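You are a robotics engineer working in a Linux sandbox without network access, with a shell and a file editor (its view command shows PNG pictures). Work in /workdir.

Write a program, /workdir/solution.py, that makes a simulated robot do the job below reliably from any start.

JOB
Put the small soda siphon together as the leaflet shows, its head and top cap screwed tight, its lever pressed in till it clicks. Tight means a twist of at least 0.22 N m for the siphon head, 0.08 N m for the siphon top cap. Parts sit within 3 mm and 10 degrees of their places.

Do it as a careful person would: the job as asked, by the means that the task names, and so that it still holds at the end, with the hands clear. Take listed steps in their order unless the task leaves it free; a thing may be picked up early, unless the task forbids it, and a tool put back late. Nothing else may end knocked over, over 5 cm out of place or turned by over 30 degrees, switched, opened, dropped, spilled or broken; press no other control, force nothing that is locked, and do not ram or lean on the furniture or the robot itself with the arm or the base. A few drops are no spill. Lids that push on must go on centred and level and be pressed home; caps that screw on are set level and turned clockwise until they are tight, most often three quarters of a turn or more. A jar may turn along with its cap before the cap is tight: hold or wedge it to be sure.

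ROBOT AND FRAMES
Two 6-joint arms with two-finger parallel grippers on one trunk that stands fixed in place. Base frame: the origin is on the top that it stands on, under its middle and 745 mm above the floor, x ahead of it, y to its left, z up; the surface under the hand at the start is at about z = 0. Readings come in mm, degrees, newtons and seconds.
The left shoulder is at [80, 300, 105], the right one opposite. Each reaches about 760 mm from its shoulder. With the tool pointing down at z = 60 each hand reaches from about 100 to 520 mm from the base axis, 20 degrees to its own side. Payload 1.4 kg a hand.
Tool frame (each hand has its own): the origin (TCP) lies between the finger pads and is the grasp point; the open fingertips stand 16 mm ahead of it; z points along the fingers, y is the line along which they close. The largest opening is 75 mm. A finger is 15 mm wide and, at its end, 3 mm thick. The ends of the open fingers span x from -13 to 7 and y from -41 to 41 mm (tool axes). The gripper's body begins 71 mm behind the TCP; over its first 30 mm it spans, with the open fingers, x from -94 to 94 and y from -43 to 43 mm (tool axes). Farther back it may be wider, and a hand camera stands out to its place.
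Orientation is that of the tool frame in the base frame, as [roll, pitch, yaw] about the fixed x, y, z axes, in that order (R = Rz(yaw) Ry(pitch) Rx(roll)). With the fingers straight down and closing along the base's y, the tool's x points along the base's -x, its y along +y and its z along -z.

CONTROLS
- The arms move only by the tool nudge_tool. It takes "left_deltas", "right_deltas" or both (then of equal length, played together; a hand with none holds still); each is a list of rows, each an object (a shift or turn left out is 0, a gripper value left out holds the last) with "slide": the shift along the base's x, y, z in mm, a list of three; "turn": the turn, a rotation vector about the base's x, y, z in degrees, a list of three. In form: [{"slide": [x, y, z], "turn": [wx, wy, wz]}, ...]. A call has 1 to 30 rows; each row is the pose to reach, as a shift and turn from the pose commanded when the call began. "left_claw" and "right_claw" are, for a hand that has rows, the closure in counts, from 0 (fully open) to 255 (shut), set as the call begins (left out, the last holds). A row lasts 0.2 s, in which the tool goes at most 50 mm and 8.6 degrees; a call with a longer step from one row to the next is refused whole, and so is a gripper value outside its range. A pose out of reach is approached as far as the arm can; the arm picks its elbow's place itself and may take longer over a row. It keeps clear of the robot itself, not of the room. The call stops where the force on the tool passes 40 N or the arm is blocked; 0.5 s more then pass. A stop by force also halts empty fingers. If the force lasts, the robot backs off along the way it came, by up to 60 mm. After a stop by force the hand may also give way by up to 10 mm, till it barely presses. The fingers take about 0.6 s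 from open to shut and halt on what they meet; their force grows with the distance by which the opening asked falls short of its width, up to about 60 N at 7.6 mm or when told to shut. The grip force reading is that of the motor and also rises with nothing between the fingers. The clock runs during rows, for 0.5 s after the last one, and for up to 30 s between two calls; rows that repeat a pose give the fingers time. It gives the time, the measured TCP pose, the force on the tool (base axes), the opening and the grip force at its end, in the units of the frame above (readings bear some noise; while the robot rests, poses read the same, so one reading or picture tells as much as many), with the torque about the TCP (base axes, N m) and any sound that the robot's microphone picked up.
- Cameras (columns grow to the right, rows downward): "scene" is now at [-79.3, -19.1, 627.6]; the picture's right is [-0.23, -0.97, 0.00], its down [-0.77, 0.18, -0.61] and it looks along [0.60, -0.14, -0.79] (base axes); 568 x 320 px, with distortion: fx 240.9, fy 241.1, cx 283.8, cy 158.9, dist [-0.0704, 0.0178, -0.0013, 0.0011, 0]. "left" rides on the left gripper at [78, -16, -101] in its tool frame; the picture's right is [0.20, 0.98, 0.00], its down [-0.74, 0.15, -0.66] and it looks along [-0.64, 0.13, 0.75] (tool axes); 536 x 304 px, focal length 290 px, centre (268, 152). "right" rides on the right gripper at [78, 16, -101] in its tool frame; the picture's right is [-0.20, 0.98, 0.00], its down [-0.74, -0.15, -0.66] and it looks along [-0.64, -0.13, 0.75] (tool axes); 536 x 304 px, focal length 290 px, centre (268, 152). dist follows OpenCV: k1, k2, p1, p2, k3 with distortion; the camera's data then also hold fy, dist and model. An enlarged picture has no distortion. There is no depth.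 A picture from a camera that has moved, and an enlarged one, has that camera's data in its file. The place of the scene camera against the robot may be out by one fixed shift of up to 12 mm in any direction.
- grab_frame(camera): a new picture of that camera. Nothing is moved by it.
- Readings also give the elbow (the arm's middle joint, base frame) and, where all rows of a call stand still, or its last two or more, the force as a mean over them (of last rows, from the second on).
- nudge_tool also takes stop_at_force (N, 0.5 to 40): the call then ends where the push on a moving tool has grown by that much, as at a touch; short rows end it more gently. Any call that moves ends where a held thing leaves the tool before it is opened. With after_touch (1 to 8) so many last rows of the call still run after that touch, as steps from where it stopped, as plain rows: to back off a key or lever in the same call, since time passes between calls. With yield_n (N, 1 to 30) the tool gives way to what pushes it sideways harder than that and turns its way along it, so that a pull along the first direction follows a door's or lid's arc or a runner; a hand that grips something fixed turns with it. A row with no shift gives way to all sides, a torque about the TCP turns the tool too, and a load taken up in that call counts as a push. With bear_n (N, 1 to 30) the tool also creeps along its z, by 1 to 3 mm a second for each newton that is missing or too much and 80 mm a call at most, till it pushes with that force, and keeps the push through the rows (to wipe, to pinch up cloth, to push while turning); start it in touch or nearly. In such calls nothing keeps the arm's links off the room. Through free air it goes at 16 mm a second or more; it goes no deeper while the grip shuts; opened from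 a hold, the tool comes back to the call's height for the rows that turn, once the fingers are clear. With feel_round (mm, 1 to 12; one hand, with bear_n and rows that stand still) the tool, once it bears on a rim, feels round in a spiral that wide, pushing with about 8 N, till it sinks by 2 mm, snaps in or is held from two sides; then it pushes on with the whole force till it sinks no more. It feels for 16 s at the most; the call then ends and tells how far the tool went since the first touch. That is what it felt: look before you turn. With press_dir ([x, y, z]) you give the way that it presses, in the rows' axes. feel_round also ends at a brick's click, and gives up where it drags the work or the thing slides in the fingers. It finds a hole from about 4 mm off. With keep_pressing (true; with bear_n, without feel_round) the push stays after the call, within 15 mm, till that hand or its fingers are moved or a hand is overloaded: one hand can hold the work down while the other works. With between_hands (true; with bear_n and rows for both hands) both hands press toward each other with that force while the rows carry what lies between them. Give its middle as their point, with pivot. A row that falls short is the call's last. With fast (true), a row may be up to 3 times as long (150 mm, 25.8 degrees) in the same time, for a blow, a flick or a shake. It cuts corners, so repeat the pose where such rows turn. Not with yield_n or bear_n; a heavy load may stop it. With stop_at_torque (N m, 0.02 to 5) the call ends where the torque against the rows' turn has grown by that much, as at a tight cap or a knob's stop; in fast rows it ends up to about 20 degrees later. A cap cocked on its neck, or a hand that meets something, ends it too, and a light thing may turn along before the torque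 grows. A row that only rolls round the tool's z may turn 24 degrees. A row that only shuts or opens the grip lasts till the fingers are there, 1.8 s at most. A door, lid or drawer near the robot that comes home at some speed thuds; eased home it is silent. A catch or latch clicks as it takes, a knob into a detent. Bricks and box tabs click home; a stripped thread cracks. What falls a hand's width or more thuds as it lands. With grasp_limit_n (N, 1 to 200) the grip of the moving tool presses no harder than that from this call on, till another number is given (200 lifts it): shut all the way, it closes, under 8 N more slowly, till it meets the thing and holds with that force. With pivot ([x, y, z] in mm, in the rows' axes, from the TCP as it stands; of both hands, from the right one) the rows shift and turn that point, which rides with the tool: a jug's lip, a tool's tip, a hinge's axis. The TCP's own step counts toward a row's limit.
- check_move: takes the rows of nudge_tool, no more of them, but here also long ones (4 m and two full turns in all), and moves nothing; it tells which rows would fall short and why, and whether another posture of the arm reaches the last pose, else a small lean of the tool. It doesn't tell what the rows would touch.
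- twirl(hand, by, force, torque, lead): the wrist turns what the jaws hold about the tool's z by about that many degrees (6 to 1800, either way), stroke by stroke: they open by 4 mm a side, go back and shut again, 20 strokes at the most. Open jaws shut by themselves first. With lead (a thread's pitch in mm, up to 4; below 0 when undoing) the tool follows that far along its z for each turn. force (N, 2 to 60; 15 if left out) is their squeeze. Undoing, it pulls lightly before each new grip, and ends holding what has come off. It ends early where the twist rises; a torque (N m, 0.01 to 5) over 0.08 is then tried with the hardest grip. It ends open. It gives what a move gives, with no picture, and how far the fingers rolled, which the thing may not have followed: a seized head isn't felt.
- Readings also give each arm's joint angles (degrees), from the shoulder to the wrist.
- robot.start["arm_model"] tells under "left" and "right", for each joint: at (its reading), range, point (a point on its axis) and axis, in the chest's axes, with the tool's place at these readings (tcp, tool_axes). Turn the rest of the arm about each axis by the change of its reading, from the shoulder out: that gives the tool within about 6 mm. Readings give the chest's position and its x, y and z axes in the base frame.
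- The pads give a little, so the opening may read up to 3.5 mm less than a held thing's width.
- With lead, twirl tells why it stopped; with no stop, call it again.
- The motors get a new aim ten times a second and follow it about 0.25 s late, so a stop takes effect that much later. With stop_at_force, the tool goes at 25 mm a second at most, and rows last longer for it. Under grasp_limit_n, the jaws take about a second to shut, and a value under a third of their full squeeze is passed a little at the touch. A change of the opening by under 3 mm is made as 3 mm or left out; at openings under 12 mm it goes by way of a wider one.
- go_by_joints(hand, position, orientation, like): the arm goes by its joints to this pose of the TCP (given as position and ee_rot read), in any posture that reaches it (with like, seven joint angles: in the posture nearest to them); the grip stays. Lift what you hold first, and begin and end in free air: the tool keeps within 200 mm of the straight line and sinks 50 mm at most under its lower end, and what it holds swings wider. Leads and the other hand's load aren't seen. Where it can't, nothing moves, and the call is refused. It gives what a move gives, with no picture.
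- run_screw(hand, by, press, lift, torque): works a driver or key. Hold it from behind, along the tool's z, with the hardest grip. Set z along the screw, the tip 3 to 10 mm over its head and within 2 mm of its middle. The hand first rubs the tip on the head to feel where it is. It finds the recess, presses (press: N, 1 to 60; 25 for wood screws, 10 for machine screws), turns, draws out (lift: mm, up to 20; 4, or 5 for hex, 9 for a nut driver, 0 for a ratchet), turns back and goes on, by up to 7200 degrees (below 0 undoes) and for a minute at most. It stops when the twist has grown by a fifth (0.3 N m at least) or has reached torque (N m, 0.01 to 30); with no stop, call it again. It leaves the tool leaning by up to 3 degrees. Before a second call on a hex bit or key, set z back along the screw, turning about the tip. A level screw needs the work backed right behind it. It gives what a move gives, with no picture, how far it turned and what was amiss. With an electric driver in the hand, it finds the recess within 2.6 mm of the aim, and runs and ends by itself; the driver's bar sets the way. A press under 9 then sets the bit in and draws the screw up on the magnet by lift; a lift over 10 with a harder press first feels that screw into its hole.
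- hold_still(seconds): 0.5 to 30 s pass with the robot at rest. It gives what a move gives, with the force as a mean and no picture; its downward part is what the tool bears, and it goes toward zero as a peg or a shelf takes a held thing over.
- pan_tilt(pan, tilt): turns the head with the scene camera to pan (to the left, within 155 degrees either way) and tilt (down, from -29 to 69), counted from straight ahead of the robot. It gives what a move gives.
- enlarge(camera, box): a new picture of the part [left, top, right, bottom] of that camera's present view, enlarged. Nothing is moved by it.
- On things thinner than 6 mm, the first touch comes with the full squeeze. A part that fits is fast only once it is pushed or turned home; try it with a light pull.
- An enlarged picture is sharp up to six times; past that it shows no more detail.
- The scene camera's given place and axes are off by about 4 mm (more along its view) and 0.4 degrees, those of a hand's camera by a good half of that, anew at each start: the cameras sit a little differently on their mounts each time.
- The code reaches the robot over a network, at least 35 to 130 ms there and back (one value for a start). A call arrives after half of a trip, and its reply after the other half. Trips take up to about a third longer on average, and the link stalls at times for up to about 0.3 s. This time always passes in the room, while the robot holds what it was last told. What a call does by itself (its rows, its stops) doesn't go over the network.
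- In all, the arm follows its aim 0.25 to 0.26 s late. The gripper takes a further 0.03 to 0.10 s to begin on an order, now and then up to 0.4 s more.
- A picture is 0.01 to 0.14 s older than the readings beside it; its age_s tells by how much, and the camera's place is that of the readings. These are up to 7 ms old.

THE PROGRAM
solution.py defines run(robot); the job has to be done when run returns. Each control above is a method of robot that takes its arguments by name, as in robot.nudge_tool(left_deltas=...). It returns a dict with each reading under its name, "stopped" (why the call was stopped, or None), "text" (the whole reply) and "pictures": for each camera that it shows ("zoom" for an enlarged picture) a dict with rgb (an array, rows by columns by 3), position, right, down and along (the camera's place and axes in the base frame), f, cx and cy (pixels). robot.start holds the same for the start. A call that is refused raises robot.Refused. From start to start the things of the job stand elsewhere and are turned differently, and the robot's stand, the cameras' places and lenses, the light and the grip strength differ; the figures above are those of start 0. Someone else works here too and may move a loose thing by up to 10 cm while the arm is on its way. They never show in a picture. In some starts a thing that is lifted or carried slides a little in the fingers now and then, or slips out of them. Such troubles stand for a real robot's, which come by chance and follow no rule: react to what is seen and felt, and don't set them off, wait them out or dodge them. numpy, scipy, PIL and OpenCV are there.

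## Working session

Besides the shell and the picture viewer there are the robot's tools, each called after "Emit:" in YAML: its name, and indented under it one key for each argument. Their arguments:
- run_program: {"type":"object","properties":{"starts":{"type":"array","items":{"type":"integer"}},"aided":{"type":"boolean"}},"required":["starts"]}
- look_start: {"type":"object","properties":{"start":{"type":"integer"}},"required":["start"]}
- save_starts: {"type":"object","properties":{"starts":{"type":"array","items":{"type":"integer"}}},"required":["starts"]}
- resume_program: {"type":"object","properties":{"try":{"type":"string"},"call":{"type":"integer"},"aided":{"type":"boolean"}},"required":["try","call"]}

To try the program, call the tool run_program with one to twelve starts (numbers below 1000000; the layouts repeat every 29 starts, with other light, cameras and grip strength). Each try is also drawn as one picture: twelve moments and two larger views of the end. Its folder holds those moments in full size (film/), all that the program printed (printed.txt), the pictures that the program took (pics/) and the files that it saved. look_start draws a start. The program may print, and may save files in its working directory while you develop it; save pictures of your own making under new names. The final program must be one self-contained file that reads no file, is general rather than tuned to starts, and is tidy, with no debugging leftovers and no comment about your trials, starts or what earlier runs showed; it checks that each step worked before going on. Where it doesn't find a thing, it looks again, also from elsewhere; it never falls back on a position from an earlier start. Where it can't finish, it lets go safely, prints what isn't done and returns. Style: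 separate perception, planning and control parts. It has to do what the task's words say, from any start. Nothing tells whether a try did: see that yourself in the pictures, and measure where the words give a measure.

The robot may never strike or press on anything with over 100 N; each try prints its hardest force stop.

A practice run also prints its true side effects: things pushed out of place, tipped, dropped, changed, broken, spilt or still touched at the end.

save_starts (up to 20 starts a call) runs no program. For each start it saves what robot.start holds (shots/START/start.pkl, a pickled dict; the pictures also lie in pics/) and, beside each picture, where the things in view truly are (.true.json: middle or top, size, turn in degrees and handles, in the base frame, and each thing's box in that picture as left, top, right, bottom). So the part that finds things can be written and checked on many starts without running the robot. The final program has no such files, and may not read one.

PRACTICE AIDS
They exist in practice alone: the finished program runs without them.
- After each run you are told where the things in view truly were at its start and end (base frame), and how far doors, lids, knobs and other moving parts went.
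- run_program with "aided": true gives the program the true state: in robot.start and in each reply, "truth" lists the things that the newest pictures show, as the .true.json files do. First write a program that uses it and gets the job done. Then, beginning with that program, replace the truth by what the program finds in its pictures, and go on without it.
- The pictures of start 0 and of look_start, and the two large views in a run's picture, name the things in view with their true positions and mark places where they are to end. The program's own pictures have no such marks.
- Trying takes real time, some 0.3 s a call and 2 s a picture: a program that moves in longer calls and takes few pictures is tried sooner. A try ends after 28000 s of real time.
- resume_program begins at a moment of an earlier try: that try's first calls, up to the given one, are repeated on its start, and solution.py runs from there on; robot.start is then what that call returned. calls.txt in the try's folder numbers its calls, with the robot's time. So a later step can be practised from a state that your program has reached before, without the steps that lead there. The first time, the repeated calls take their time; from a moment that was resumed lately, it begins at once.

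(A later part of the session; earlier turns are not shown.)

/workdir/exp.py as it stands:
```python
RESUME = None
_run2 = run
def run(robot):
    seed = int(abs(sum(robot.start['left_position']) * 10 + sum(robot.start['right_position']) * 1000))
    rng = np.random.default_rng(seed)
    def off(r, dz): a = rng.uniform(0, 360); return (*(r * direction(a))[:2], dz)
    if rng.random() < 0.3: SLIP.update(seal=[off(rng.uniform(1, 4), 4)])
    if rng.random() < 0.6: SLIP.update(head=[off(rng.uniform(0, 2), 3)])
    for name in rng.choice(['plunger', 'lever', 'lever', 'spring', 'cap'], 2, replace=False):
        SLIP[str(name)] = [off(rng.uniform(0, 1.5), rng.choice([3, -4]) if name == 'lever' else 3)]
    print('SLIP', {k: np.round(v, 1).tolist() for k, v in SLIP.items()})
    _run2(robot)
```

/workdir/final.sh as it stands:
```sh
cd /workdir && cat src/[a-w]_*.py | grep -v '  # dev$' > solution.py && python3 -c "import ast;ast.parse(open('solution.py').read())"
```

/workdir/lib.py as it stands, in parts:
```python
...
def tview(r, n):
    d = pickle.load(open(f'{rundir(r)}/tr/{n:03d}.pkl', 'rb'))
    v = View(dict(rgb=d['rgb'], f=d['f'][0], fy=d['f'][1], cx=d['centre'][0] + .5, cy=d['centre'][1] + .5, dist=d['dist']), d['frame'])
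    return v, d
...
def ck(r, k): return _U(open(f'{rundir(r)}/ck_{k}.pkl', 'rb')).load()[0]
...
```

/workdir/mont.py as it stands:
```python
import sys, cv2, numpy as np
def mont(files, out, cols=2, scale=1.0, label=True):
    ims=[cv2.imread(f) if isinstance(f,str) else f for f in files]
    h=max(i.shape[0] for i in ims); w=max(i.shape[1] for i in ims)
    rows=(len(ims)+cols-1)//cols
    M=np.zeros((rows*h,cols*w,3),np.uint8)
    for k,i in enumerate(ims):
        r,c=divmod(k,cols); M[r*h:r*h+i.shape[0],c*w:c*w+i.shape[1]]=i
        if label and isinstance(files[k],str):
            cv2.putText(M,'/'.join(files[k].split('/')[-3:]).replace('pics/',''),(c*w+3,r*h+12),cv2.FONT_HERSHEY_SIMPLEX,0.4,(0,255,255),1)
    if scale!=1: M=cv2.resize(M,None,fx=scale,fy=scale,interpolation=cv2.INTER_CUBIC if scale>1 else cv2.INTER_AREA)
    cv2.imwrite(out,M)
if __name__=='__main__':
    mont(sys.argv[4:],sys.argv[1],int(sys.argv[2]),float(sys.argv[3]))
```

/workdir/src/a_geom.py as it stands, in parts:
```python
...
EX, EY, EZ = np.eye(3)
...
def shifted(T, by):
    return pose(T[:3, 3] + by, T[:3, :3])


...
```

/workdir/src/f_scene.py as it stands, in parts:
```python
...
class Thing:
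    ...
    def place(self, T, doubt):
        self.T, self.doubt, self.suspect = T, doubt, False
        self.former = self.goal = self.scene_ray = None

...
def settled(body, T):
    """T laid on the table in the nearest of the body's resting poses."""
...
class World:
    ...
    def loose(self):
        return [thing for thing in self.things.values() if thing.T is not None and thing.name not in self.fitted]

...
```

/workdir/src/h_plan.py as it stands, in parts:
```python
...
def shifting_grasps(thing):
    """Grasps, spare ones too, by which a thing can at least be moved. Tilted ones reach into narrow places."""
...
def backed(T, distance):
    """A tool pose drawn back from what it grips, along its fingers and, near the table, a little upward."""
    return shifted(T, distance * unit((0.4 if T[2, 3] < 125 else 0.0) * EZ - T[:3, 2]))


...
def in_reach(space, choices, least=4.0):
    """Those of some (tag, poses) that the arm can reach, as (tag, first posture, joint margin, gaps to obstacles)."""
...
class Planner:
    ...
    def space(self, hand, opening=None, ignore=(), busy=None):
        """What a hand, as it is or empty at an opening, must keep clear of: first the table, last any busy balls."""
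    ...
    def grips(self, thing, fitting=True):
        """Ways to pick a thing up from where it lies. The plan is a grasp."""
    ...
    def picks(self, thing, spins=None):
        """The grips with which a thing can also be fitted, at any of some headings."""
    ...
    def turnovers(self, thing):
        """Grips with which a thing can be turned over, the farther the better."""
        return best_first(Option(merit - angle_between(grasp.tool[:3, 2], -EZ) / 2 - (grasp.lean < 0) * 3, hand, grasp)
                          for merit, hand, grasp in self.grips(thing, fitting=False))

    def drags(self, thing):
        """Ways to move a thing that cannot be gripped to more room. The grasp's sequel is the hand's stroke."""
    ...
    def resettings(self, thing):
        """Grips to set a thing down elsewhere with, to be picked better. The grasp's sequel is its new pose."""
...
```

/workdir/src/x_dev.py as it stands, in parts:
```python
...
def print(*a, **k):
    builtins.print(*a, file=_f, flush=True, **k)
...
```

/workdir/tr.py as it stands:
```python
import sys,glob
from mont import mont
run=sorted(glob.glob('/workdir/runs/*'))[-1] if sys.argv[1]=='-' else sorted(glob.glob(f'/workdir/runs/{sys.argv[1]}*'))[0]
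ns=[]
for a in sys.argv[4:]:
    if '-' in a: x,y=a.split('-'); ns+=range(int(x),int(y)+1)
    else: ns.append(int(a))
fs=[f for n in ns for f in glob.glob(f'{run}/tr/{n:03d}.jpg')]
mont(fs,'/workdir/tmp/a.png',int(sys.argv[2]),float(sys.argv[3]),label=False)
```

```bash
cd /workdir && cat lib.py | head -40; sed -n 95,330p src/h_plan.py; grep -n "lever merits" runs/096_start226/out.txt | head
```

```text
import glob, pickle, os, numpy as np
_src = ''.join(open(f).read() for f in sorted(glob.glob('/workdir/src/[a-w]_*.py')))
exec(_src)
np.set_printoptions(precision=2, suppress=True, linewidth=200)
def trace(*a, **k): pass
def rundir(r='-'): return sorted(glob.glob('/workdir/runs/*'))[-1] if r == '-' else sorted(glob.glob(f'/workdir/runs/{r}*'))[0]
def log(r='-'):
    out = []
    with open(rundir(r) + '/log.pkl', 'rb') as f:
        while True:
            try: out.append(pickle.load(f))
            except EOFError: return out
def tview(r, n):
    d = pickle.load(open(f'{rundir(r)}/tr/{n:03d}.pkl', 'rb'))
    v = View(dict(rgb=d['rgb'], f=d['f'][0], fy=d['f'][1], cx=d['centre'][0] + .5, cy=d['centre'][1] + .5, dist=d['dist']), d['frame'])
    return v, d
class _U(pickle.Unpickler):
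    def persistent_load(s, k): return None if k[0] == 'robot' else {'cls': globals(), 'part': PARTS, 'body': BODIES, 'shape': SHAPES}[k[0]][k[1]]
def ck(r, k): return _U(open(f'{rundir(r)}/ck_{k}.pkl', 'rb')).load()[0]
Thing.former = None

def backed(T, distance):
    """A tool pose drawn back from what it grips, along its fingers and, near the table, a little upward."""
    return shifted(T, distance * unit((0.4 if T[2, 3] < 125 else 0.0) * EZ - T[:3, 2]))


def tipped(hand, rest, tilt):
    """A resting pose of a hand's load, tilted to steepen the fingers, just clear of the table; None if it is high."""
    if not tilt:
        return rest
    thing = hand.load
    T = pose(rotation=rot(tilt * unit(cross((rest @ inv(thing.in_hand))[:3, 2], -EZ)))) @ rest
    load = moved_balls(T, thing.body.balls)
    tool = moved_balls(T @ inv(thing.in_hand), hand_balls(hand.side, thing.part.opening))
    low, lowest = np.min(load[:, 2] - load[:, 3]), np.min(tool[:, 2] - tool[:, 3])
    return shifted(T, EZ * (4 - min(low, lowest))) if low - lowest < 22 else None


def swung(centre, A, B, t):
    """A pose between two others, on the way round an arm's base."""
    swing = heading(B[:3, 3] - centre) - heading(A[:3, 3] - centre)
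    return turned(blend(A, turned(B, rot_z(-swing), centre), t), rot_z(t * swing), centre)


def slot_heading(world):
    return heading(world.bottle.T[:3, 0]) + 180


def in_reach(space, choices, least=4.0):
    """Those of some (tag, poses) that the arm can reach, as (tag, first posture, joint margin, gaps to obstacles)."""
    kept, margin = [], functools.partial(joint_margin, space.model.side)
    for tag, poses in choices:
        joints = list(itertools.takewhile(lambda q: margin(q) >= least, map(space.model.joints_for, poses)))
        if len(joints) == len(poses):
            kept.append((tag, joints))
    if not kept:
        return []
    postures = [joints for _, joints in kept]
    gaps = np.split(space.gaps(np.vstack(postures)), np.cumsum([len(joints) for joints in postures]))
    return [(tag, joints[0], min(map(margin, joints)), each.min(0)) for (tag, joints), each in zip(kept, gaps)]


def longest_run(values, free):
    labels, count = ndimage.label(free)
    return values[labels == 1 + np.argmax(np.bincount(labels)[1:])] if count else values[:0]


class Planner:
    """Chooses postures that the arms can reach and that keep clear of everything known."""

    def __init__(self, world, hands):
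        self.world, self.hands = world, hands

    @property
    def site(self):
        return self.world.bottle.T[:3, 3] * (1, 1, 0)

    def space(self, hand, opening=None, ignore=(), busy=None):
        """What a hand, as it is or empty at an opening, must keep clear of: first the table, last any busy balls."""
        world, opposite = self.world, other(hand.side)
        obstacles = [(TABLE, 0), (world.ground, 8), (BASE_COLUMN[opposite], 5), (BASE_BLOCK[opposite], 23)]
        obstacles += [(solid, 7) for solid in TRUNK] + [(Planes(wall), 12) for wall in world.ground.walls]
        obstacles += [(Balls(balls), margin) for balls, margin in world.obstacles(ignore)]
        if busy is not None:
            obstacles.append((Balls(busy), 8))
        return Space(hand.model, hand.balls() if opening is None else hand_balls(hand.side, opening), obstacles)

    def at_siphon(self, hand, part, opening):
        """The space of a hand that works on top of the siphon."""
        space = self.space(hand, opening, ('bottle', part.name))
        space.obstacles.append((Column(self.site, 35, 135), 0))
        return space

    def matings(self, hand, part, in_hand, spins=None):
        """Ways to bring a held part down on the siphon. The plan is the heading of the part's x and the tool's pose."""
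        tools = [(spin, pose(self.site + part.release * EZ, rot_z(spin)) @ inv(in_hand))
                 for spin in (np.arange(0, 360, 10) + heading(in_hand[2, :3]) if spins is None else spins)]
        choices = [((spin, tool), [tool, shifted(tool, EZ * (part.gates[0] - part.release + 14)), backed(tool, 35)])
                   for spin, tool in tools]
        found = []
        for (spin, tool), _, margin, gaps in in_reach(self.at_siphon(hand, part, part.opening), choices):
            aside = abs(wrap(heading(tool[:3, 2] - tool[:3, 0]) - heading(tool[:3, 3] - ARM_BASE[hand.side])))
            if gaps.min() > 4:
                found.append(Option(min(margin, 15) + min(gaps.min(), 20) / 2 - aside / 30, hand, (spin, tool)))
        return list(itertools.dropwhile(lambda option: not self.posts(hand, part, option.plan[1]), best_first(found)))

    def retrievals(self, part, T):
        """Ways to grip a part that sits badly on the siphon, by its most level width. The plan is the tool's pose."""
        found, spins = [], [heading(T[:3, 0])] if part.name == 'lever' else None
        for hand, lean, way in itertools.product(self.hands.values(), part.leans, (0, 180) if spins else (0,)):
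            in_hand = inv(grasp_pose(part, way, lean))
            for merit, _, (_, tool) in self.matings(hand, part, in_hand, spins):
                tool = shifted(tool, apply(T, part.grip) - apply(tool @ in_hand, part.grip))
                found.append(Option(merit - 80 * abs(T[:3, 2] @ tool[:3, 1]), hand, tool))
        return best_first(found)

    def fittable(self, part):
        """Whether a hand could fit a part, with the siphon where it stands."""
        return any(self.matings(hand, part, inv(grasp_pose(part, 0, lean)))
                   for hand in self.hands.values() for lean in part.leans)

    def posts(self, hand, part, tool, blind=None):
        """Lookouts from which the other hand can watch a hand bring a part down till its tool is at a pose."""
        rises = np.linspace(0, part.gates[0] - part.release + 14, 4)
        postures = [hand.model.joints_for(shifted(tool, EZ * rise)) for rise in rises]
        if any(joints is None for joints in postures):
            return []
        centres, radii = arm_balls(hand.model, np.array(postures), hand_balls(hand.side, part.width))
        busy = np.c_[centres.reshape(-1, 3), np.tile(radii, len(centres))]
        watcher, point = self.hands[other(hand.side)], self.site + EZ * (part.gates[0] + 3)
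        return (self.lookouts(watcher, point, (30, 45, 60), (185, 215), 10, busy, blind)
                or self.lookouts(watcher, point, (30, 45, 60), (260,), 10, busy, blind))

    def grips(self, thing, fitting=True):
        """Ways to pick a thing up from where it lies. The plan is a grasp."""
        found, candidates = [], (fitting_grasps if fitting else shifting_grasps)(thing)
        for hand, part in itertools.product(self.hands.values(), {grasp.part: None for grasp in candidates}):
            tools = [(grasp, thing.T @ grasp.tool) for grasp in candidates if grasp.part is part]
            choices = [(grasp, [T, backed(T, 25), backed(T, part.standoff), shifted(T, EZ * part.lift)])
                       for grasp, T in tools]
            for grasp, joints, margin, gaps in in_reach(self.space(hand, part.opening, (thing.name,)), choices):
                room = gaps[1:].min()
                if gaps[0] > -2.5 and room > -6:
                    merit = min(margin, 15) + np.interp(room, (-6, 1, 12, 30), (-25, 1, 14.4, 18))
                    merit += np.interp(gaps[0], (-2.5, -1, 1), (-12, -1, 1))
                    strain = abs(joints[5]) / 40 + max(0.0, outreach(hand.side, joints) - 560) / 15
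                    found.append(Option(merit - grasp.dislike - strain - 20 * snags(grasp), hand, grasp))
        return best_first(found)

    def picks(self, thing, spins=None):
        """The grips with which a thing can also be fitted, at any of some headings."""
        found, onward = [], {}
        for merit, hand, grasp in self.grips(thing):
            key = hand.side, grasp.lean, spins and round(grasp.tool[0, 2], 2)
            if key not in onward:
                onward[key] = self.matings(hand, thing.part, inv(grasp.tool), spins)
            if onward[key]:
                found.append(Option(merit + onward[key][0].merit / 2, hand, grasp))
        return best_first(found)

    def room_at(self, thing, points):
        """The distance from some points to the table's edge or to anything but one thing."""
        others = [ROBOT_BALLS] + [self.world.balls_of(one) for one in self.world.loose() if one is not thing]
        inset = self.world.ground.lookup(self.world.ground.inset, points)
        return np.minimum(Balls(np.vstack(others)).distance(points), inset - 10)

    def free_places(self, thing):
        """Points of the table between the arms, each with the room that a thing has there."""
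        points = np.array([(x, y, 0) for x in range(200, 461, 20) for y in range(-200, 201, 20)], float)
        return points, self.room_at(thing, points + 15 * EZ)

    def put_downs(self, hand, grasp, poses):
        """Those of some poses on the table at which a hand can let go of what it has grasped."""
        part = grasp.part
        choices = [(T, [T @ grasp.tool, backed(T @ grasp.tool, part.standoff), shifted(T @ grasp.tool, EZ * part.lift)])
                   for T in poses]
        return best_first(Option(min(margin, 15) + min(gaps[1:].min(), 20) / 2, hand, T)
                          for T, _, margin, gaps in in_reach(self.space(hand, part.opening, (part.name,)), choices)
                          if gaps[0] > -1.5 and gaps[1:].min() > 5)

    def riddances(self, hand):
        """Poses at which a hand can let go of its load: handy ones, or else ones from which it topples into these."""
        thing = hand.load
        body, grasp = thing.body, Grasp(thing.part, inv(thing.in_hand), 0, 0)
        points, room = self.free_places(thing)
        order = np.argsort(np.linalg.norm(points - (290, 0, 0), axis=1) / 5 - np.minimum(room, 130))
        for tilt, rest in itertools.product(range(0, 100, 10), body.handy):
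            rolls = range(0, 360, 30) if body.round and abs(rest[2, 2]) < 0.99 else (0,)
            poses = [tipped(hand, rest @ pose(rotation=rot_z(roll)), tilt) for roll in rolls]
            poses = [pose(rotation=rot_z(yaw)) @ T for T in poses if T is not None for yaw in range(0, 360, 20)]
            for place in points[order[:60:6]]:
                placed = [shifted(T, (place - apply(T, body.centre)) * (1, 1, 0)) for T in poses]
                placed = [T for T in placed if self.room_at(thing, apply(T, body.balls[:, :3])).min() > 25]
                found = self.put_downs(hand, grasp, placed)
                if found:
                    return found
        return []

    def turnovers(self, thing):
        """Grips with which a thing can be turned over, the farther the better."""
        return best_first(Option(merit - angle_between(grasp.tool[:3, 2], -EZ) / 2 - (grasp.lean < 0) * 3, hand, grasp)
                          for merit, hand, grasp in self.grips(thing, fitting=False))

    def drags(self, thing):
        """Ways to move a thing that cannot be gripped to more room. The grasp's sequel is the hand's stroke."""
        def ease(move):
            world, point = self.world.supposing(thing.name, shifted(thing.T, move)), thing.centre + move
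            grips = Planner(world, self.hands).grips(world.things[thing.name], fitting=False)
            stretch = max(380, min(norm(point - base) for base in ARM_BASE.values()))
            room = min(self.room_at(thing, point[None])[0], 90) - stretch / 2
            return room / 3 + (min(grips[0].merit, 25) if grips else -25)

        def way(grasp):
            start = thing.T @ grasp.tool
            middle, end = shifted(start, grasp.sequel / 2), shifted(start, grasp.sequel)
            return [start, backed(start, 25), backed(start, 50), middle, end, backed(end, 50)]

        found, now = [], ease(np.zeros(3))
        needed = min(thing.body.radius, self.room_at(thing, thing.centre[None])[0] - 5)
        for course in range(0, 360, 15):
            clear = self.room_at(thing, thing.centre + np.outer((25, 50), direction(course))).min() > needed
            gain = ease(50 * direction(course)) - now if clear else 0
            choices = [(grasp, way(grasp)) for grasp in (dragging_grasps(thing, course) if gain > 4 else [])]
            for hand in self.hands.values():
                for grasp, _, margin, gaps in in_reach(self.space(hand, 3.0, (thing.name,)), choices):
                    if gaps[1:].min() > -2:
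                        merit = gain / 2 + min(margin, 10) + min(gaps[1:].min(), 12) * 1.5
                        found.append(Option(merit - grasp.dislike, hand, grasp))
        return best_first(found)

    def resettings(self, thing):
        """Grips to set a thing down elsewhere with, to be picked better. The grasp's sequel is its new pose."""
        points, room = self.free_places(thing)
        order = np.argsort(np.linalg.norm(points - (300, 0, 0), axis=1) / 5 - np.minimum(room, 130))
        places = [points[order[0]]] + [points[k] for k in order[:100] if norm(points[k] - points[order[0]]) > 120][:1]
        grips = self.grips(thing, fitting=False)
        grips = [grip for hand in self.hands.values() for grip in [one for one in grips if one.hand is hand][:4]]
        found = []
        for place, turn in itertools.product(places, range(0, 360, 30)):
            T = shifted(turned(thing.T, rot_z(turn), thing.centre), (place - thing.centre) * (1, 1, 0))
            ways = [(grip, way) for grip in grips for way in self.put_downs(grip.hand, grip.plan, [T])]
            world = self.world.supposing(thing.name, T)
            for after in Planner(world, self.hands).picks(world.things[thing.name])[:1] if ways else []:
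                found += [Option(grip.merit + way.merit / 2 + after.merit, grip.hand, grip.plan._replace(sequel=T))
                          for grip, way in ways]
        return best_first(found)

    def carries(self, site):
        """Grips to carry the bottle low to a site with. The grasp's sequel is the list of its poses on the way."""
        bottle, found, beside = self.world.bottle, [], unit(cross(EZ, site - self.site))
        grips = [grip for grip in self.grips(bottle) if grip.plan.part is bottle.part or not self.world.fitted]
        for merit, hand, grasp in grips[:24]:
            space, base = self.space(hand, grasp.part.width, ('bottle',)), ARM_BASE[hand.side]
            space.hand = np.vstack([space.hand, moved_balls(inv(grasp.tool), self.world.own_balls(bottle))])
            needed = np.minimum(space.gaps(hand.model.joints_for(bottle.T @ grasp.tool))[0] - 2, 8)
            swing = heading(site - base) - heading(self.site - base)
281:lever merits [ 40.  40.  39.  38.  36.  40.  42.  42.  42.  42.  42.  42.  42.  42.  42. -99. -99. -99. -99. -99. -99. -99. -99. -99. -99. -99. -99. -99. -99. -99.  31.  36.  39.  39.  40.  41.]
```

```bash
cd /workdir && cat > x9.py <<'E'
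from lib import *
m = ck('096_start226', 7); w = m.world; p = m.planner
v, d = tview('096_start226', 165); T = d['fit'][1]
lever = w.things['lever']; lever.place(settled(lever.body, T), 2.0); print(lever.T)
for t in w.loose(): print(t.name, t.centre)
print('grips', len(p.grips(lever)), 'picks', len(p.picks(lever)))
g = p.grips(lever, fitting=False); print('shifting', [(round(o.merit), o.hand.side, o.plan.part.width, o.plan.lean) for o in g[:8]])
print('drags', [(round(o.merit), o.hand.side) for o in p.drags(lever)[:4]])
print('reset', len(p.resettings(lever)), 'turnovers', len(p.turnovers(lever)))
c = shifting_grasps(lever); print(len(c))
for hand in p.hands.values():
  for part in {g.part: None for g in c}:
    tools = [(g, lever.T @ g.tool) for g in c if g.part is part]
    ch = [(g, [T, backed(T, 25), backed(T, part.standoff), shifted(T, EZ * part.lift)]) for g, T in tools]
    r = in_reach(p.space(hand, part.opening, ('lever',)), ch)
    print(hand.side, part.width, len(ch), len(r))
    for g, j, mg, gaps in r[:5]: print('    ', g.lean, round(mg), gaps.round())
print(w.ground.walls)
E
python3 x9.py; python3 tr.py 096_start226 3 0.6 162-165
```

```text
[[  0.5    0.    -0.87 551.06]
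 [ -0.87  -0.    -0.5  262.18]
 [ -0.     1.     0.     6.9 ]
 [  0.     0.     0.     1.  ]]
bottle [297.25 -45.02  80.  ]
stand [208.08 560.46  18.  ]
cap [361.19  68.16  14.  ]
lever [561.39 232.35   6.9 ]
spring [166.92 421.28   7.5 ]
grips 0 picks 0
shifting []
drags []
reset 0 turnovers 0
234
left 12.5 78 12
     24 15 [  2. -79. 496. 430. 213. 230. 225. -83. 262. 217. 207. 116. 176.]
     32 24 [  2. -66. 497. 431. 214. 231. 225. -70. 277. 216. 208. 115. 195.]
     40 31 [  1. -51. 497. 432. 215. 232. 226. -56. 290. 215. 209. 114. 205.]
     48 37 [  1. -37. 498. 432. 216. 233. 227. -43. 300. 215. 210. 114. 207.]
     56 40 [-13. -29. 499. 433. 216. 233. 227. -33. 307. 214. 211. 113. 208.]
left 5 78 15
     16 11 [  3. -79. 496. 430. 214. 231. 225. -83. 264. 217. 215. 115. 151.]
     24 21 [  3. -66. 497. 431. 215. 231. 226. -70. 280. 216. 217. 115. 185.]
     32 28 [  3. -51. 498. 432. 215. 232. 226. -56. 294. 215. 220. 114. 195.]
     40 34 [  2. -34. 499. 433. 216. 233. 227. -43. 305. 214. 223. 113. 204.]
     48 39 [  2. -21. 500. 434. 217. 234. 228. -30. 315. 213. 226. 113. 208.]
left 66 78 14
     16 10 [  3. -83. 493. 429. 213. 229. 224. -87. 212. 218. 135. 116. 161.]
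     24 23 [  3. -69. 491. 429. 212. 229. 223. -73. 195. 219. 116. 117. 193.]
     32 32 [  3. -57. 489. 428. 211. 228. 223. -61. 180. 219.  99. 117. 202.]
     40 39 [  2. -45. 488. 427. 210. 227. 222. -49. 170. 220.  83. 118. 201.]
     48 45 [  2. -32. 482. 423. 209. 226. 221. -36. 162. 221.  65. 119. 200.]
right 12.5 78 0
right 5 78 0
right 66 78 0
[array([ -1.,  -0.,   0., 580.])]
```

View /workdir/runs/096_start226/film.png

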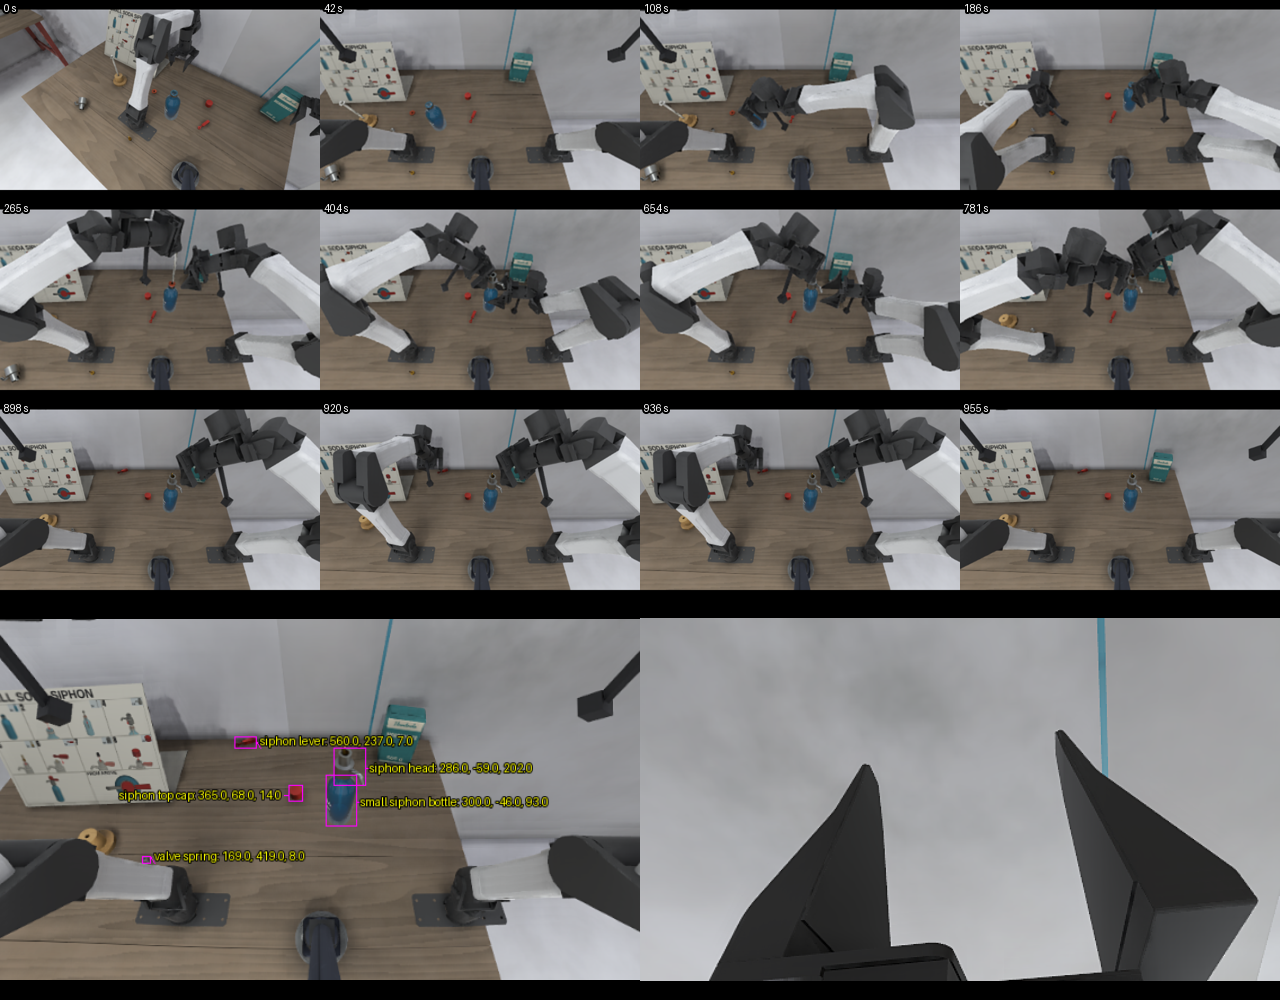

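```bash
cd /workdir && echo "RESUME = None" > exp.py && rm -rf bak/src_097 && cp -r src bak/src_097 && awk 'length>120 && !/# dev$/' src/[a-w]_*.py; sh final.sh && cp solution.py bak/final_097.py && wc -l solution.py && grep -n "# dev\|trace(\|state(\|checkpoint\|pickle\|traceback\|truth\|SLIP\|[^._a-z]open(" solution.py | grep -v "def open"; grep -n "print(" solution.py; python3 -m pyflakes solution.py 2>&1 | head
```

```text
3421 solution.py
122:    cosine = (np.trace(A[:3, :3].T @ B[:3, :3]) - 1) / 2
3135:                print(f'Trouble: {trouble}')
3141:            print('Not done: ' + '; '.join(step.title for step in self.steps))
3143:            print('The siphon is put together.')
python3.13: No module named pyflakes
```

Emit:
run_program:
  starts: [237,238,239,240,241,242,243,244,245,246,247,248]

```text
start 237: the program ran to its end; ended at 1166 s after 819 calls; force stops 0; side effects: none; picture: runs/097_start237/film.png
truly, at the start (base frame, mm): small siphon bottle middle [169.0, 5.0, 93.0], turned -61.0 degrees; neck seal middle [322.0, 168.0, 6.0], turned 125.0 degrees; dip tube middle [414.0, 214.0, 100.0], turned -134.0 degrees; valve plunger middle [486.0, 60.0, 19.0], turned 80.0 degrees; siphon head middle [530.0, 236.0, 13.0], turned 139.0 degrees; siphon lever middle [258.0, 31.0, 7.0], turned 170.0 degrees; siphon top cap middle [156.0, -136.0, 14.0], turned -74.0 degrees; tube stand middle [414.0, 214.0, 25.0], turned -134.0 degrees; bicarbonate box middle [166.0, -477.0, 85.0], turned -145.0 degrees; siphon leaflet middle [740.0, 160.0, 133.0], turned -130.0 degrees
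truly, at the end (base frame, mm): small siphon bottle middle [371.0, -58.0, 93.0], turned 127.0 degrees; neck seal middle [370.0, -58.0, 184.0], turned -83.0 degrees; dip tube middle [370.0, -58.0, 113.0], turned -2.0 degrees; valve spring middle [370.0, -57.0, 231.0], turned -176.0 degrees; siphon head middle [385.0, -45.0, 202.0], turned -138.0 degrees; siphon lever middle [351.0, -75.0, 225.0], turned -138.0 degrees; siphon top cap middle [371.0, -58.0, 238.0], turned -157.0 degrees
Trouble: the seal is not where it was
The siphon is put together.

start 238: the program ran to its end; ended at 1334 s after 871 calls; force stops 0; side effects: none; picture: runs/097_start238/film.png
truly, at the start (base frame, mm): small siphon bottle middle [151.0, -130.0, 93.0], turned -81.0 degrees; neck seal middle [411.0, -178.0, 6.0], turned -106.0 degrees; dip tube middle [599.0, 18.0, 100.0], turned -166.0 degrees; valve plunger middle [236.0, 26.0, 19.0], turned 125.0 degrees; siphon head middle [393.0, 83.0, 15.0], turned -18.0 degrees; siphon lever middle [308.0, -4.0, 7.0], turned 167.0 degrees; siphon top cap middle [348.0, -144.0, 14.0], turned 90.0 degrees; siphon leaflet middle [727.0, -274.0, 133.0], turned 179.0 degrees; tube stand middle [599.0, 18.0, 25.0], turned -166.0 degrees
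truly, at the end (base frame, mm): small siphon bottle middle [268.0, 88.0, 93.0], turned 157.0 degrees; dip tube middle [268.0, 89.0, 113.0], turned 25.0 degrees; siphon head middle [276.0, 106.0, 202.0], turned -117.0 degrees; siphon lever middle [255.0, 65.0, 225.0], turned -118.0 degrees; siphon top cap middle [268.0, 88.0, 238.0], turned 91.0 degrees
Trouble: the lever is not where it was
The siphon is put together.

start 239: the program ran to its end; ended at 1069 s after 723 calls; force stops 0; side effects: none; picture: runs/097_start239/film.png
truly, at the start (base frame, mm): small siphon bottle middle [246.0, 1.0, 93.0], turned -82.0 degrees; neck seal middle [450.0, 348.0, 6.0], turned 110.0 degrees; dip tube middle [382.0, 203.0, 100.0], turned -102.0 degrees; valve plunger middle [185.0, 119.0, 19.0], turned 19.0 degrees; siphon head middle [240.0, 308.0, 13.0], turned 0.0 degrees; siphon lever middle [33.0, -181.0, 7.0], turned -145.0 degrees; siphon top cap middle [282.0, 130.0, 14.0], turned 159.0 degrees; tube stand middle [382.0, 203.0, 25.0], turned -102.0 degrees; siphon leaflet middle [655.0, 146.0, 133.0], turned -136.0 degrees; bicarbonate box middle [95.0, -477.0, 85.0], turned -145.0 degrees
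truly, at the end (base frame, mm): small siphon bottle middle [242.0, -5.0, 93.0], turned -171.0 degrees; valve plunger middle [242.0, -5.0, 224.0], turned -109.0 degrees; valve spring middle [242.0, -5.0, 231.0], turned -98.0 degrees; siphon head middle [230.0, 10.0, 202.0], turned -52.0 degrees; siphon lever middle [259.0, -26.0, 225.0], turned -51.0 degrees; siphon top cap middle [242.0, -5.0, 238.0], turned 134.0 degrees
The siphon is put together.

start 240: the program ran to its end; ended at 1092 s after 724 calls; force stops 0; side effects: none; picture: runs/097_start240/film.png
truly, at the start (base frame, mm): small siphon bottle middle [295.0, 97.0, 93.0], turned 96.0 degrees; neck seal middle [389.0, 161.0, 6.0], turned -148.0 degrees; dip tube middle [482.0, 332.0, 100.0], turned -122.0 degrees; valve plunger middle [202.0, 11.0, 19.0], turned 123.0 degrees; valve spring middle [435.0, 96.0, 8.0], turned -92.0 degrees; siphon lever middle [293.0, 222.0, 7.0], turned 125.0 degrees; siphon top cap middle [190.0, -95.0, 14.0], turned 103.0 degrees; tube stand middle [480.0, 331.0, 25.0], turned -122.0 degrees; siphon leaflet middle [746.0, 254.0, 133.0], turned -140.0 degrees
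truly, at the end (base frame, mm): small siphon bottle middle [299.0, 98.0, 93.0], turned 85.0 degrees; dip tube middle [299.0, 97.0, 113.0], turned 164.0 degrees; siphon head middle [314.0, 86.0, 202.0], turned 141.0 degrees; siphon lever middle [278.0, 115.0, 225.0], turned 141.0 degrees; siphon top cap middle [299.0, 98.0, 238.0], turned 125.0 degrees
The siphon is put together.

start 241: the program ran to its end; ended at 1253 s after 869 calls; force stops 0; side effects: none; picture: runs/097_start241/film.png
truly, at the start (base frame, mm): small siphon bottle middle [394.0, -171.0, 93.0], turned 25.0 degrees; neck seal middle [308.0, 256.0, 6.0], turned -13.0 degrees; dip tube middle [400.0, 276.0, 100.0], turned -121.0 degrees; valve plunger middle [209.0, 181.0, 19.0], turned 4.0 degrees; valve spring middle [379.0, -24.0, 8.0], turned -121.0 degrees; siphon head middle [357.0, 441.0, 13.0], turned -47.0 degrees; siphon lever middle [299.0, -68.0, 7.0], turned 11.0 degrees; siphon top cap middle [402.0, 71.0, 14.0], turned 75.0 degrees; tube stand middle [400.0, 276.0, 25.0], turned -121.0 degrees; siphon leaflet middle [611.0, 387.0, 133.0], turned -85.0 degrees; bicarbonate box middle [655.0, -470.0, 85.0], turned -100.0 degrees
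truly, at the end (base frame, mm): small siphon bottle middle [285.0, 34.0, 93.0], turned -28.0 degrees; neck seal middle [285.0, 33.0, 184.0], turned 13.0 degrees; siphon head middle [281.0, 15.0, 202.0], turned 76.0 degrees; siphon lever middle [291.0, 59.0, 225.0], turned 76.0 degrees; siphon top cap middle [285.0, 34.0, 238.0], turned 92.0 degrees
Trouble: the seal is not where it was
Trouble: the seal has left the hand
Trouble: the seal is not where it was
The siphon is put together.

start 242: the program ran to its end; ended at 1235 s after 820 calls; force stops 0; side effects: none; picture: runs/097_start242/film.png
truly, at the start (base frame, mm): small siphon bottle middle [130.0, -74.0, 93.0], turned -75.0 degrees; neck seal middle [157.0, 166.0, 6.0], turned 84.0 degrees; dip tube middle [335.0, 155.0, 100.0], turned -76.0 degrees; valve plunger middle [185.0, -246.0, 19.0], turned 142.0 degrees; valve spring middle [385.0, -234.0, 8.0], turned 156.0 degrees; siphon head middle [241.0, 282.0, 13.0], turned 96.0 degrees; siphon lever middle [252.0, -229.0, 7.0], turned 139.0 degrees; siphon top cap middle [432.0, 24.0, 14.0], turned -142.0 degrees; tube stand middle [335.0, 154.0, 25.0], turned -76.0 degrees; siphon leaflet middle [521.0, 444.0, 133.0], turned -86.0 degrees; bicarbonate box middle [555.0, -470.0, 85.0], turned -100.0 degrees
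truly, at the end (base frame, mm): small siphon bottle middle [298.0, 0.0, 93.0], turned 125.0 degrees; neck seal middle [298.0, 0.0, 184.0], turned 97.0 degrees; dip tube middle [298.0, 0.0, 113.0], turned 79.0 degrees; valve spring middle [298.0, -1.0, 231.0], turned -165.0 degrees; siphon head middle [308.0, 16.0, 202.0], turned -123.0 degrees; siphon lever middle [283.0, -22.0, 225.0], turned -124.0 degrees; siphon top cap middle [298.0, 0.0, 238.0], turned -171.0 degrees
Trouble: the seal is not where it was
The siphon is put together.

start 243: the program ran to its end; ended at 1184 s after 811 calls; force stops 0; side effects: none; picture: runs/097_start243/film.png
truly, at the start (base frame, mm): small siphon bottle middle [452.0, 345.0, 93.0], turned -132.0 degrees; neck seal middle [284.0, 91.0, 6.0], turned -60.0 degrees; dip tube middle [419.0, 220.0, 100.0], turned -134.0 degrees; valve plunger middle [172.0, -33.0, 19.0], turned -84.0 degrees; siphon head middle [339.0, -9.0, 13.0], turned -18.0 degrees; siphon lever middle [177.0, 72.0, 7.0], turned 139.0 degrees; siphon top cap middle [46.0, 150.0, 14.0], turned 135.0 degrees; tube stand middle [419.0, 220.0, 25.0], turned -134.0 degrees; bicarbonate box middle [95.0, -477.0, 85.0], turned -145.0 degrees; siphon leaflet middle [684.0, 248.0, 133.0], turned -135.0 degrees
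truly, at the end (base frame, mm): small siphon bottle middle [240.0, 7.0, 93.0], turned 64.0 degrees; siphon head middle [249.0, -10.0, 202.0], turned 119.0 degrees; siphon lever middle [227.0, 30.0, 225.0], turned 119.0 degrees; siphon top cap middle [240.0, 7.0, 238.0], turned 77.0 degrees
Trouble: the left hand was stopped: stopped in row 5 (left hand): the held thing left the tool; the commanded pose is now the measured one
The siphon is put together.

start 244: the program ran to its end; ended at 1182 s after 802 calls; force stops 0; side effects: none; picture: runs/097_start244/film.png
truly, at the start (base frame, mm): small siphon bottle middle [280.0, 384.0, 93.0], turned 123.0 degrees; neck seal middle [376.0, 67.0, 6.0], turned 14.0 degrees; dip tube middle [537.0, 310.0, 100.0], turned -121.0 degrees; valve plunger middle [282.0, 219.0, 19.0], turned 159.0 degrees; siphon head middle [607.0, 422.0, 13.0], turned -70.0 degrees; siphon lever middle [273.0, 68.0, 7.0], turned -103.0 degrees; siphon top cap middle [234.0, -116.0, 14.0], turned 80.0 degrees; bicarbonate box middle [166.0, -407.0, 85.0], turned -145.0 degrees
truly, at the end (base frame, mm): small siphon bottle middle [344.0, -47.0, 93.0], turned -144.0 degrees; valve plunger middle [345.0, -47.0, 224.0], turned -58.0 degrees; siphon head middle [332.0, -32.0, 202.0], turned -52.0 degrees; siphon lever middle [360.0, -68.0, 225.0], turned -52.0 degrees; siphon top cap middle [344.0, -47.0, 238.0], turned 54.0 degrees
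The siphon is put together.

start 245: the program ran to its end; ended at 1122 s after 773 calls; force stops 0; side effects: none; picture: runs/097_start245/film.png
truly, at the start (base frame, mm): small siphon bottle middle [365.0, -246.0, 93.0], turned -51.0 degrees; neck seal middle [491.0, 67.0, 6.0], turned 74.0 degrees; dip tube middle [364.0, 227.0, 100.0], turned -57.0 degrees; valve plunger middle [404.0, 90.0, 19.0], turned -30.0 degrees; siphon head middle [275.0, 354.0, 13.0], turned 107.0 degrees; siphon lever middle [501.0, -61.0, 7.0], turned 110.0 degrees; siphon top cap middle [238.0, 44.0, 14.0], turned 61.0 degrees; tube stand middle [364.0, 227.0, 25.0], turned -57.0 degrees; siphon leaflet middle [576.0, 434.0, 133.0], turned -95.0 degrees; bicarbonate box middle [655.0, -470.0, 85.0], turned -100.0 degrees
truly, at the end (base frame, mm): small siphon bottle middle [348.0, -59.0, 93.0], turned 70.0 degrees; siphon head middle [361.0, -74.0, 202.0], turned 131.0 degrees; siphon lever middle [331.0, -39.0, 225.0], turned 131.0 degrees; siphon top cap middle [348.0, -59.0, 238.0], turned 39.0 degrees
The siphon is put together.

start 246: the program ran to its end; ended at 1143 s after 803 calls; force stops 0; side effects: none; picture: runs/097_start246/film.png
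truly, at the start (base frame, mm): small siphon bottle middle [417.0, 292.0, 93.0], turned -160.0 degrees; neck seal middle [333.0, 125.0, 6.0], turned -100.0 degrees; dip tube middle [493.0, 188.0, 100.0], turned -133.0 degrees; valve plunger middle [181.0, 175.0, 19.0], turned 179.0 degrees; siphon head middle [214.0, 116.0, 13.0], turned -120.0 degrees; siphon lever middle [238.0, -293.0, 7.0], turned -36.0 degrees; siphon top cap middle [267.0, 14.0, 14.0], turned 83.0 degrees; tube stand middle [492.0, 188.0, 25.0], turned -133.0 degrees; bicarbonate box middle [131.0, -513.0, 85.0], turned -145.0 degrees; siphon leaflet middle [717.0, 110.0, 133.0], turned -134.0 degrees
truly, at the end (base frame, mm): small siphon bottle middle [387.0, -19.0, 93.0], turned 155.0 degrees; siphon head middle [375.0, -34.0, 202.0], turned 53.0 degrees; siphon lever middle [403.0, 2.0, 225.0], turned 51.0 degrees; siphon top cap middle [387.0, -19.0, 238.0], turned 63.0 degrees
Trouble: the right hand was stopped: stopped in row 8 (right hand): the held thing left the tool; the commanded pose is now the measured one
The siphon is put together.

start 247: the program ran to its end; ended at 1072 s after 741 calls; force stops 0; side effects: none; picture: runs/097_start247/film.png
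truly, at the start (base frame, mm): small siphon bottle middle [478.0, -17.0, 93.0], turned -20.0 degrees; neck seal middle [219.0, 100.0, 6.0], turned -179.0 degrees; dip tube middle [407.0, 160.0, 100.0], turned -113.0 degrees; valve plunger middle [174.0, -135.0, 19.0], turned 61.0 degrees; valve spring middle [324.0, -139.0, 8.0], turned 79.0 degrees; siphon head middle [132.0, 83.0, 15.0], turned 166.0 degrees; siphon lever middle [349.0, -91.0, 7.0], turned 28.0 degrees; siphon top cap middle [517.0, -291.0, 14.0], turned -64.0 degrees; tube stand middle [407.0, 160.0, 25.0], turned -113.0 degrees; siphon leaflet middle [599.0, 345.0, 133.0], turned -90.0 degrees; bicarbonate box middle [655.0, -570.0, 85.0], turned -100.0 degrees
truly, at the end (base frame, mm): small siphon bottle middle [325.0, 15.0, 93.0], turned -115.0 degrees; siphon head middle [317.0, -2.0, 202.0], turned 65.0 degrees; siphon lever middle [336.0, 39.0, 225.0], turned 66.0 degrees; siphon top cap middle [325.0, 15.0, 238.0], turned -15.0 degrees
Trouble: the head cannot be seen over the siphon
The siphon is put together.

start 248: the program ran to its end; ended at 1152 s after 813 calls; force stops 0; side effects: none; picture: runs/097_start248/film.png
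truly, at the start (base frame, mm): small siphon bottle middle [323.0, 197.0, 93.0], turned -128.0 degrees; neck seal middle [272.0, 43.0, 6.0], turned 24.0 degrees; dip tube middle [498.0, 232.0, 100.0], turned -124.0 degrees; valve plunger middle [134.0, -66.0, 19.0], turned -100.0 degrees; siphon head middle [387.0, 112.0, 13.0], turned -23.0 degrees; siphon lever middle [330.0, -3.0, 7.0], turned -93.0 degrees; siphon top cap middle [175.0, 212.0, 14.0], turned -61.0 degrees; tube stand middle [498.0, 231.0, 25.0], turned -124.0 degrees; bicarbonate box middle [202.0, -442.0, 85.0], turned -145.0 degrees; siphon leaflet middle [757.0, 158.0, 133.0], turned -138.0 degrees
truly, at the end (base frame, mm): small siphon bottle middle [273.0, -98.0, 93.0], turned 96.0 degrees; valve plunger middle [274.0, -98.0, 224.0], turned 118.0 degrees; valve spring middle [274.0, -98.0, 231.0], turned -70.0 degrees; siphon head middle [261.0, -83.0, 202.0], turned -51.0 degrees; siphon lever middle [290.0, -119.0, 225.0], turned -51.0 degrees; siphon top cap middle [273.0, -98.0, 238.0], turned -150.0 degrees; bicarbonate box middle [202.0, -442.0, 85.0], turned -145.0 degrees
The siphon is put together.
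```

```bash
cd /workdir && cmp solution.py bak/final_097.py && echo same; ls runs/097_start243; for s in 241 243 246; do echo == $s; cat runs/097_start$s/printed.txt | cut -c1-150; grep -n -i "left the tool\|thud\|snap\|click\|crack" runs/097_start$s/calls.txt | cut -c1-200 | head; done; head -c 600 runs/097_start243/calls.txt; sed -n 1,32p solution.py; grep -n -i "trial\|start [0-9]\|earlier run\|debug\|todo\|tried on" solution.py | head
```

```text
same
calls.txt
film
film.png
pics
printed.txt
solution.py
== 241
Trouble: the seal is not where it was
Trouble: the seal has left the hand
Trouble: the seal is not where it was
The siphon is put together.
== 243
Trouble: the left hand was stopped: stopped in row 5 (left hand): the held thing left the tool; the commanded pose is now the measured one
The siphon is put together.
== 246
Trouble: the right hand was stopped: stopped in row 8 (right hand): the held thing left the tool; the commanded pose is now the measured one
The siphon is put together.
1 2.3 s nudge_tool
2 2.4 s grab_frame
3 3.0 s grab_frame
4 5.8 s nudge_tool
5 8.1 s nudge_tool
6 9.3 s pan_tilt
7 9.4 s grab_frame
8 9.5 s grab_frame
9 9.6 s enlarge
10 9.9 s enlarge
11 10.2 s enlarge
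12 10.4 s enlarge
13 11.8 s enlarge
14 12.1 s enlarge
15 12.7 s enlarge
16 12.9 s enlarge
17 13.2 s enlarge
18 15.8 s nudge_tool
19 15.8 s enlarge
20 18.2 s nudge_tool
21 18.3 s enlarge
22 18.6 s enlarge
23 22.0 s nudge_tool
24 26.8 s nudge_tool
25 26.9 s enlarge
26 27.1 s enlarge
27 30.3 s nudge_tool
28 30.4 s enlarge
29 34.9 s nudge_tool
30 67.5 s nudge_tool
31 67.6 s enlarge
32 71.7 s nudge_to"""Puts the small soda siphon together: seal, tube, head (screwed tight), plunger, lever (pressed till it clicks),
spring and top cap (screwed tight).

Perception fits the parts' shapes to the edges in the pictures, and learns the arms' errors from them.
Planning chooses grasps, lookouts and paths that keep clear of all that is known.
Control moves the hands by those plans. The job checks each step, and tries it again where it went wrong.
"""
import collections
import contextlib
import copy
import functools
import itertools
import math

import cv2
import numpy as np
from scipy import ndimage
from scipy.spatial.transform import Rotation

# =====================================================================================
# Geometry: poses are 4 x 4 matrices, lengths are millimetres, angles are degrees
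# =====================================================================================

SIDES = ('left', 'right')
EX, EY, EZ = np.eye(3)


def other(side):
    return 'right' if side == 'left' else 'left'


def unit(v):
1505:        body, stand, trials = thing.body, self.world.things['stand'], []
1508:            kinds, trials = [body.unusual], [[[stand.T @ body.usual[0]]]] if stand.T is not None else []
1514:        trials += [[self.guesses(view, body, pixel, rests) for rests in kinds] for pixel in pixels]
1516:        for guesses in trials:
```

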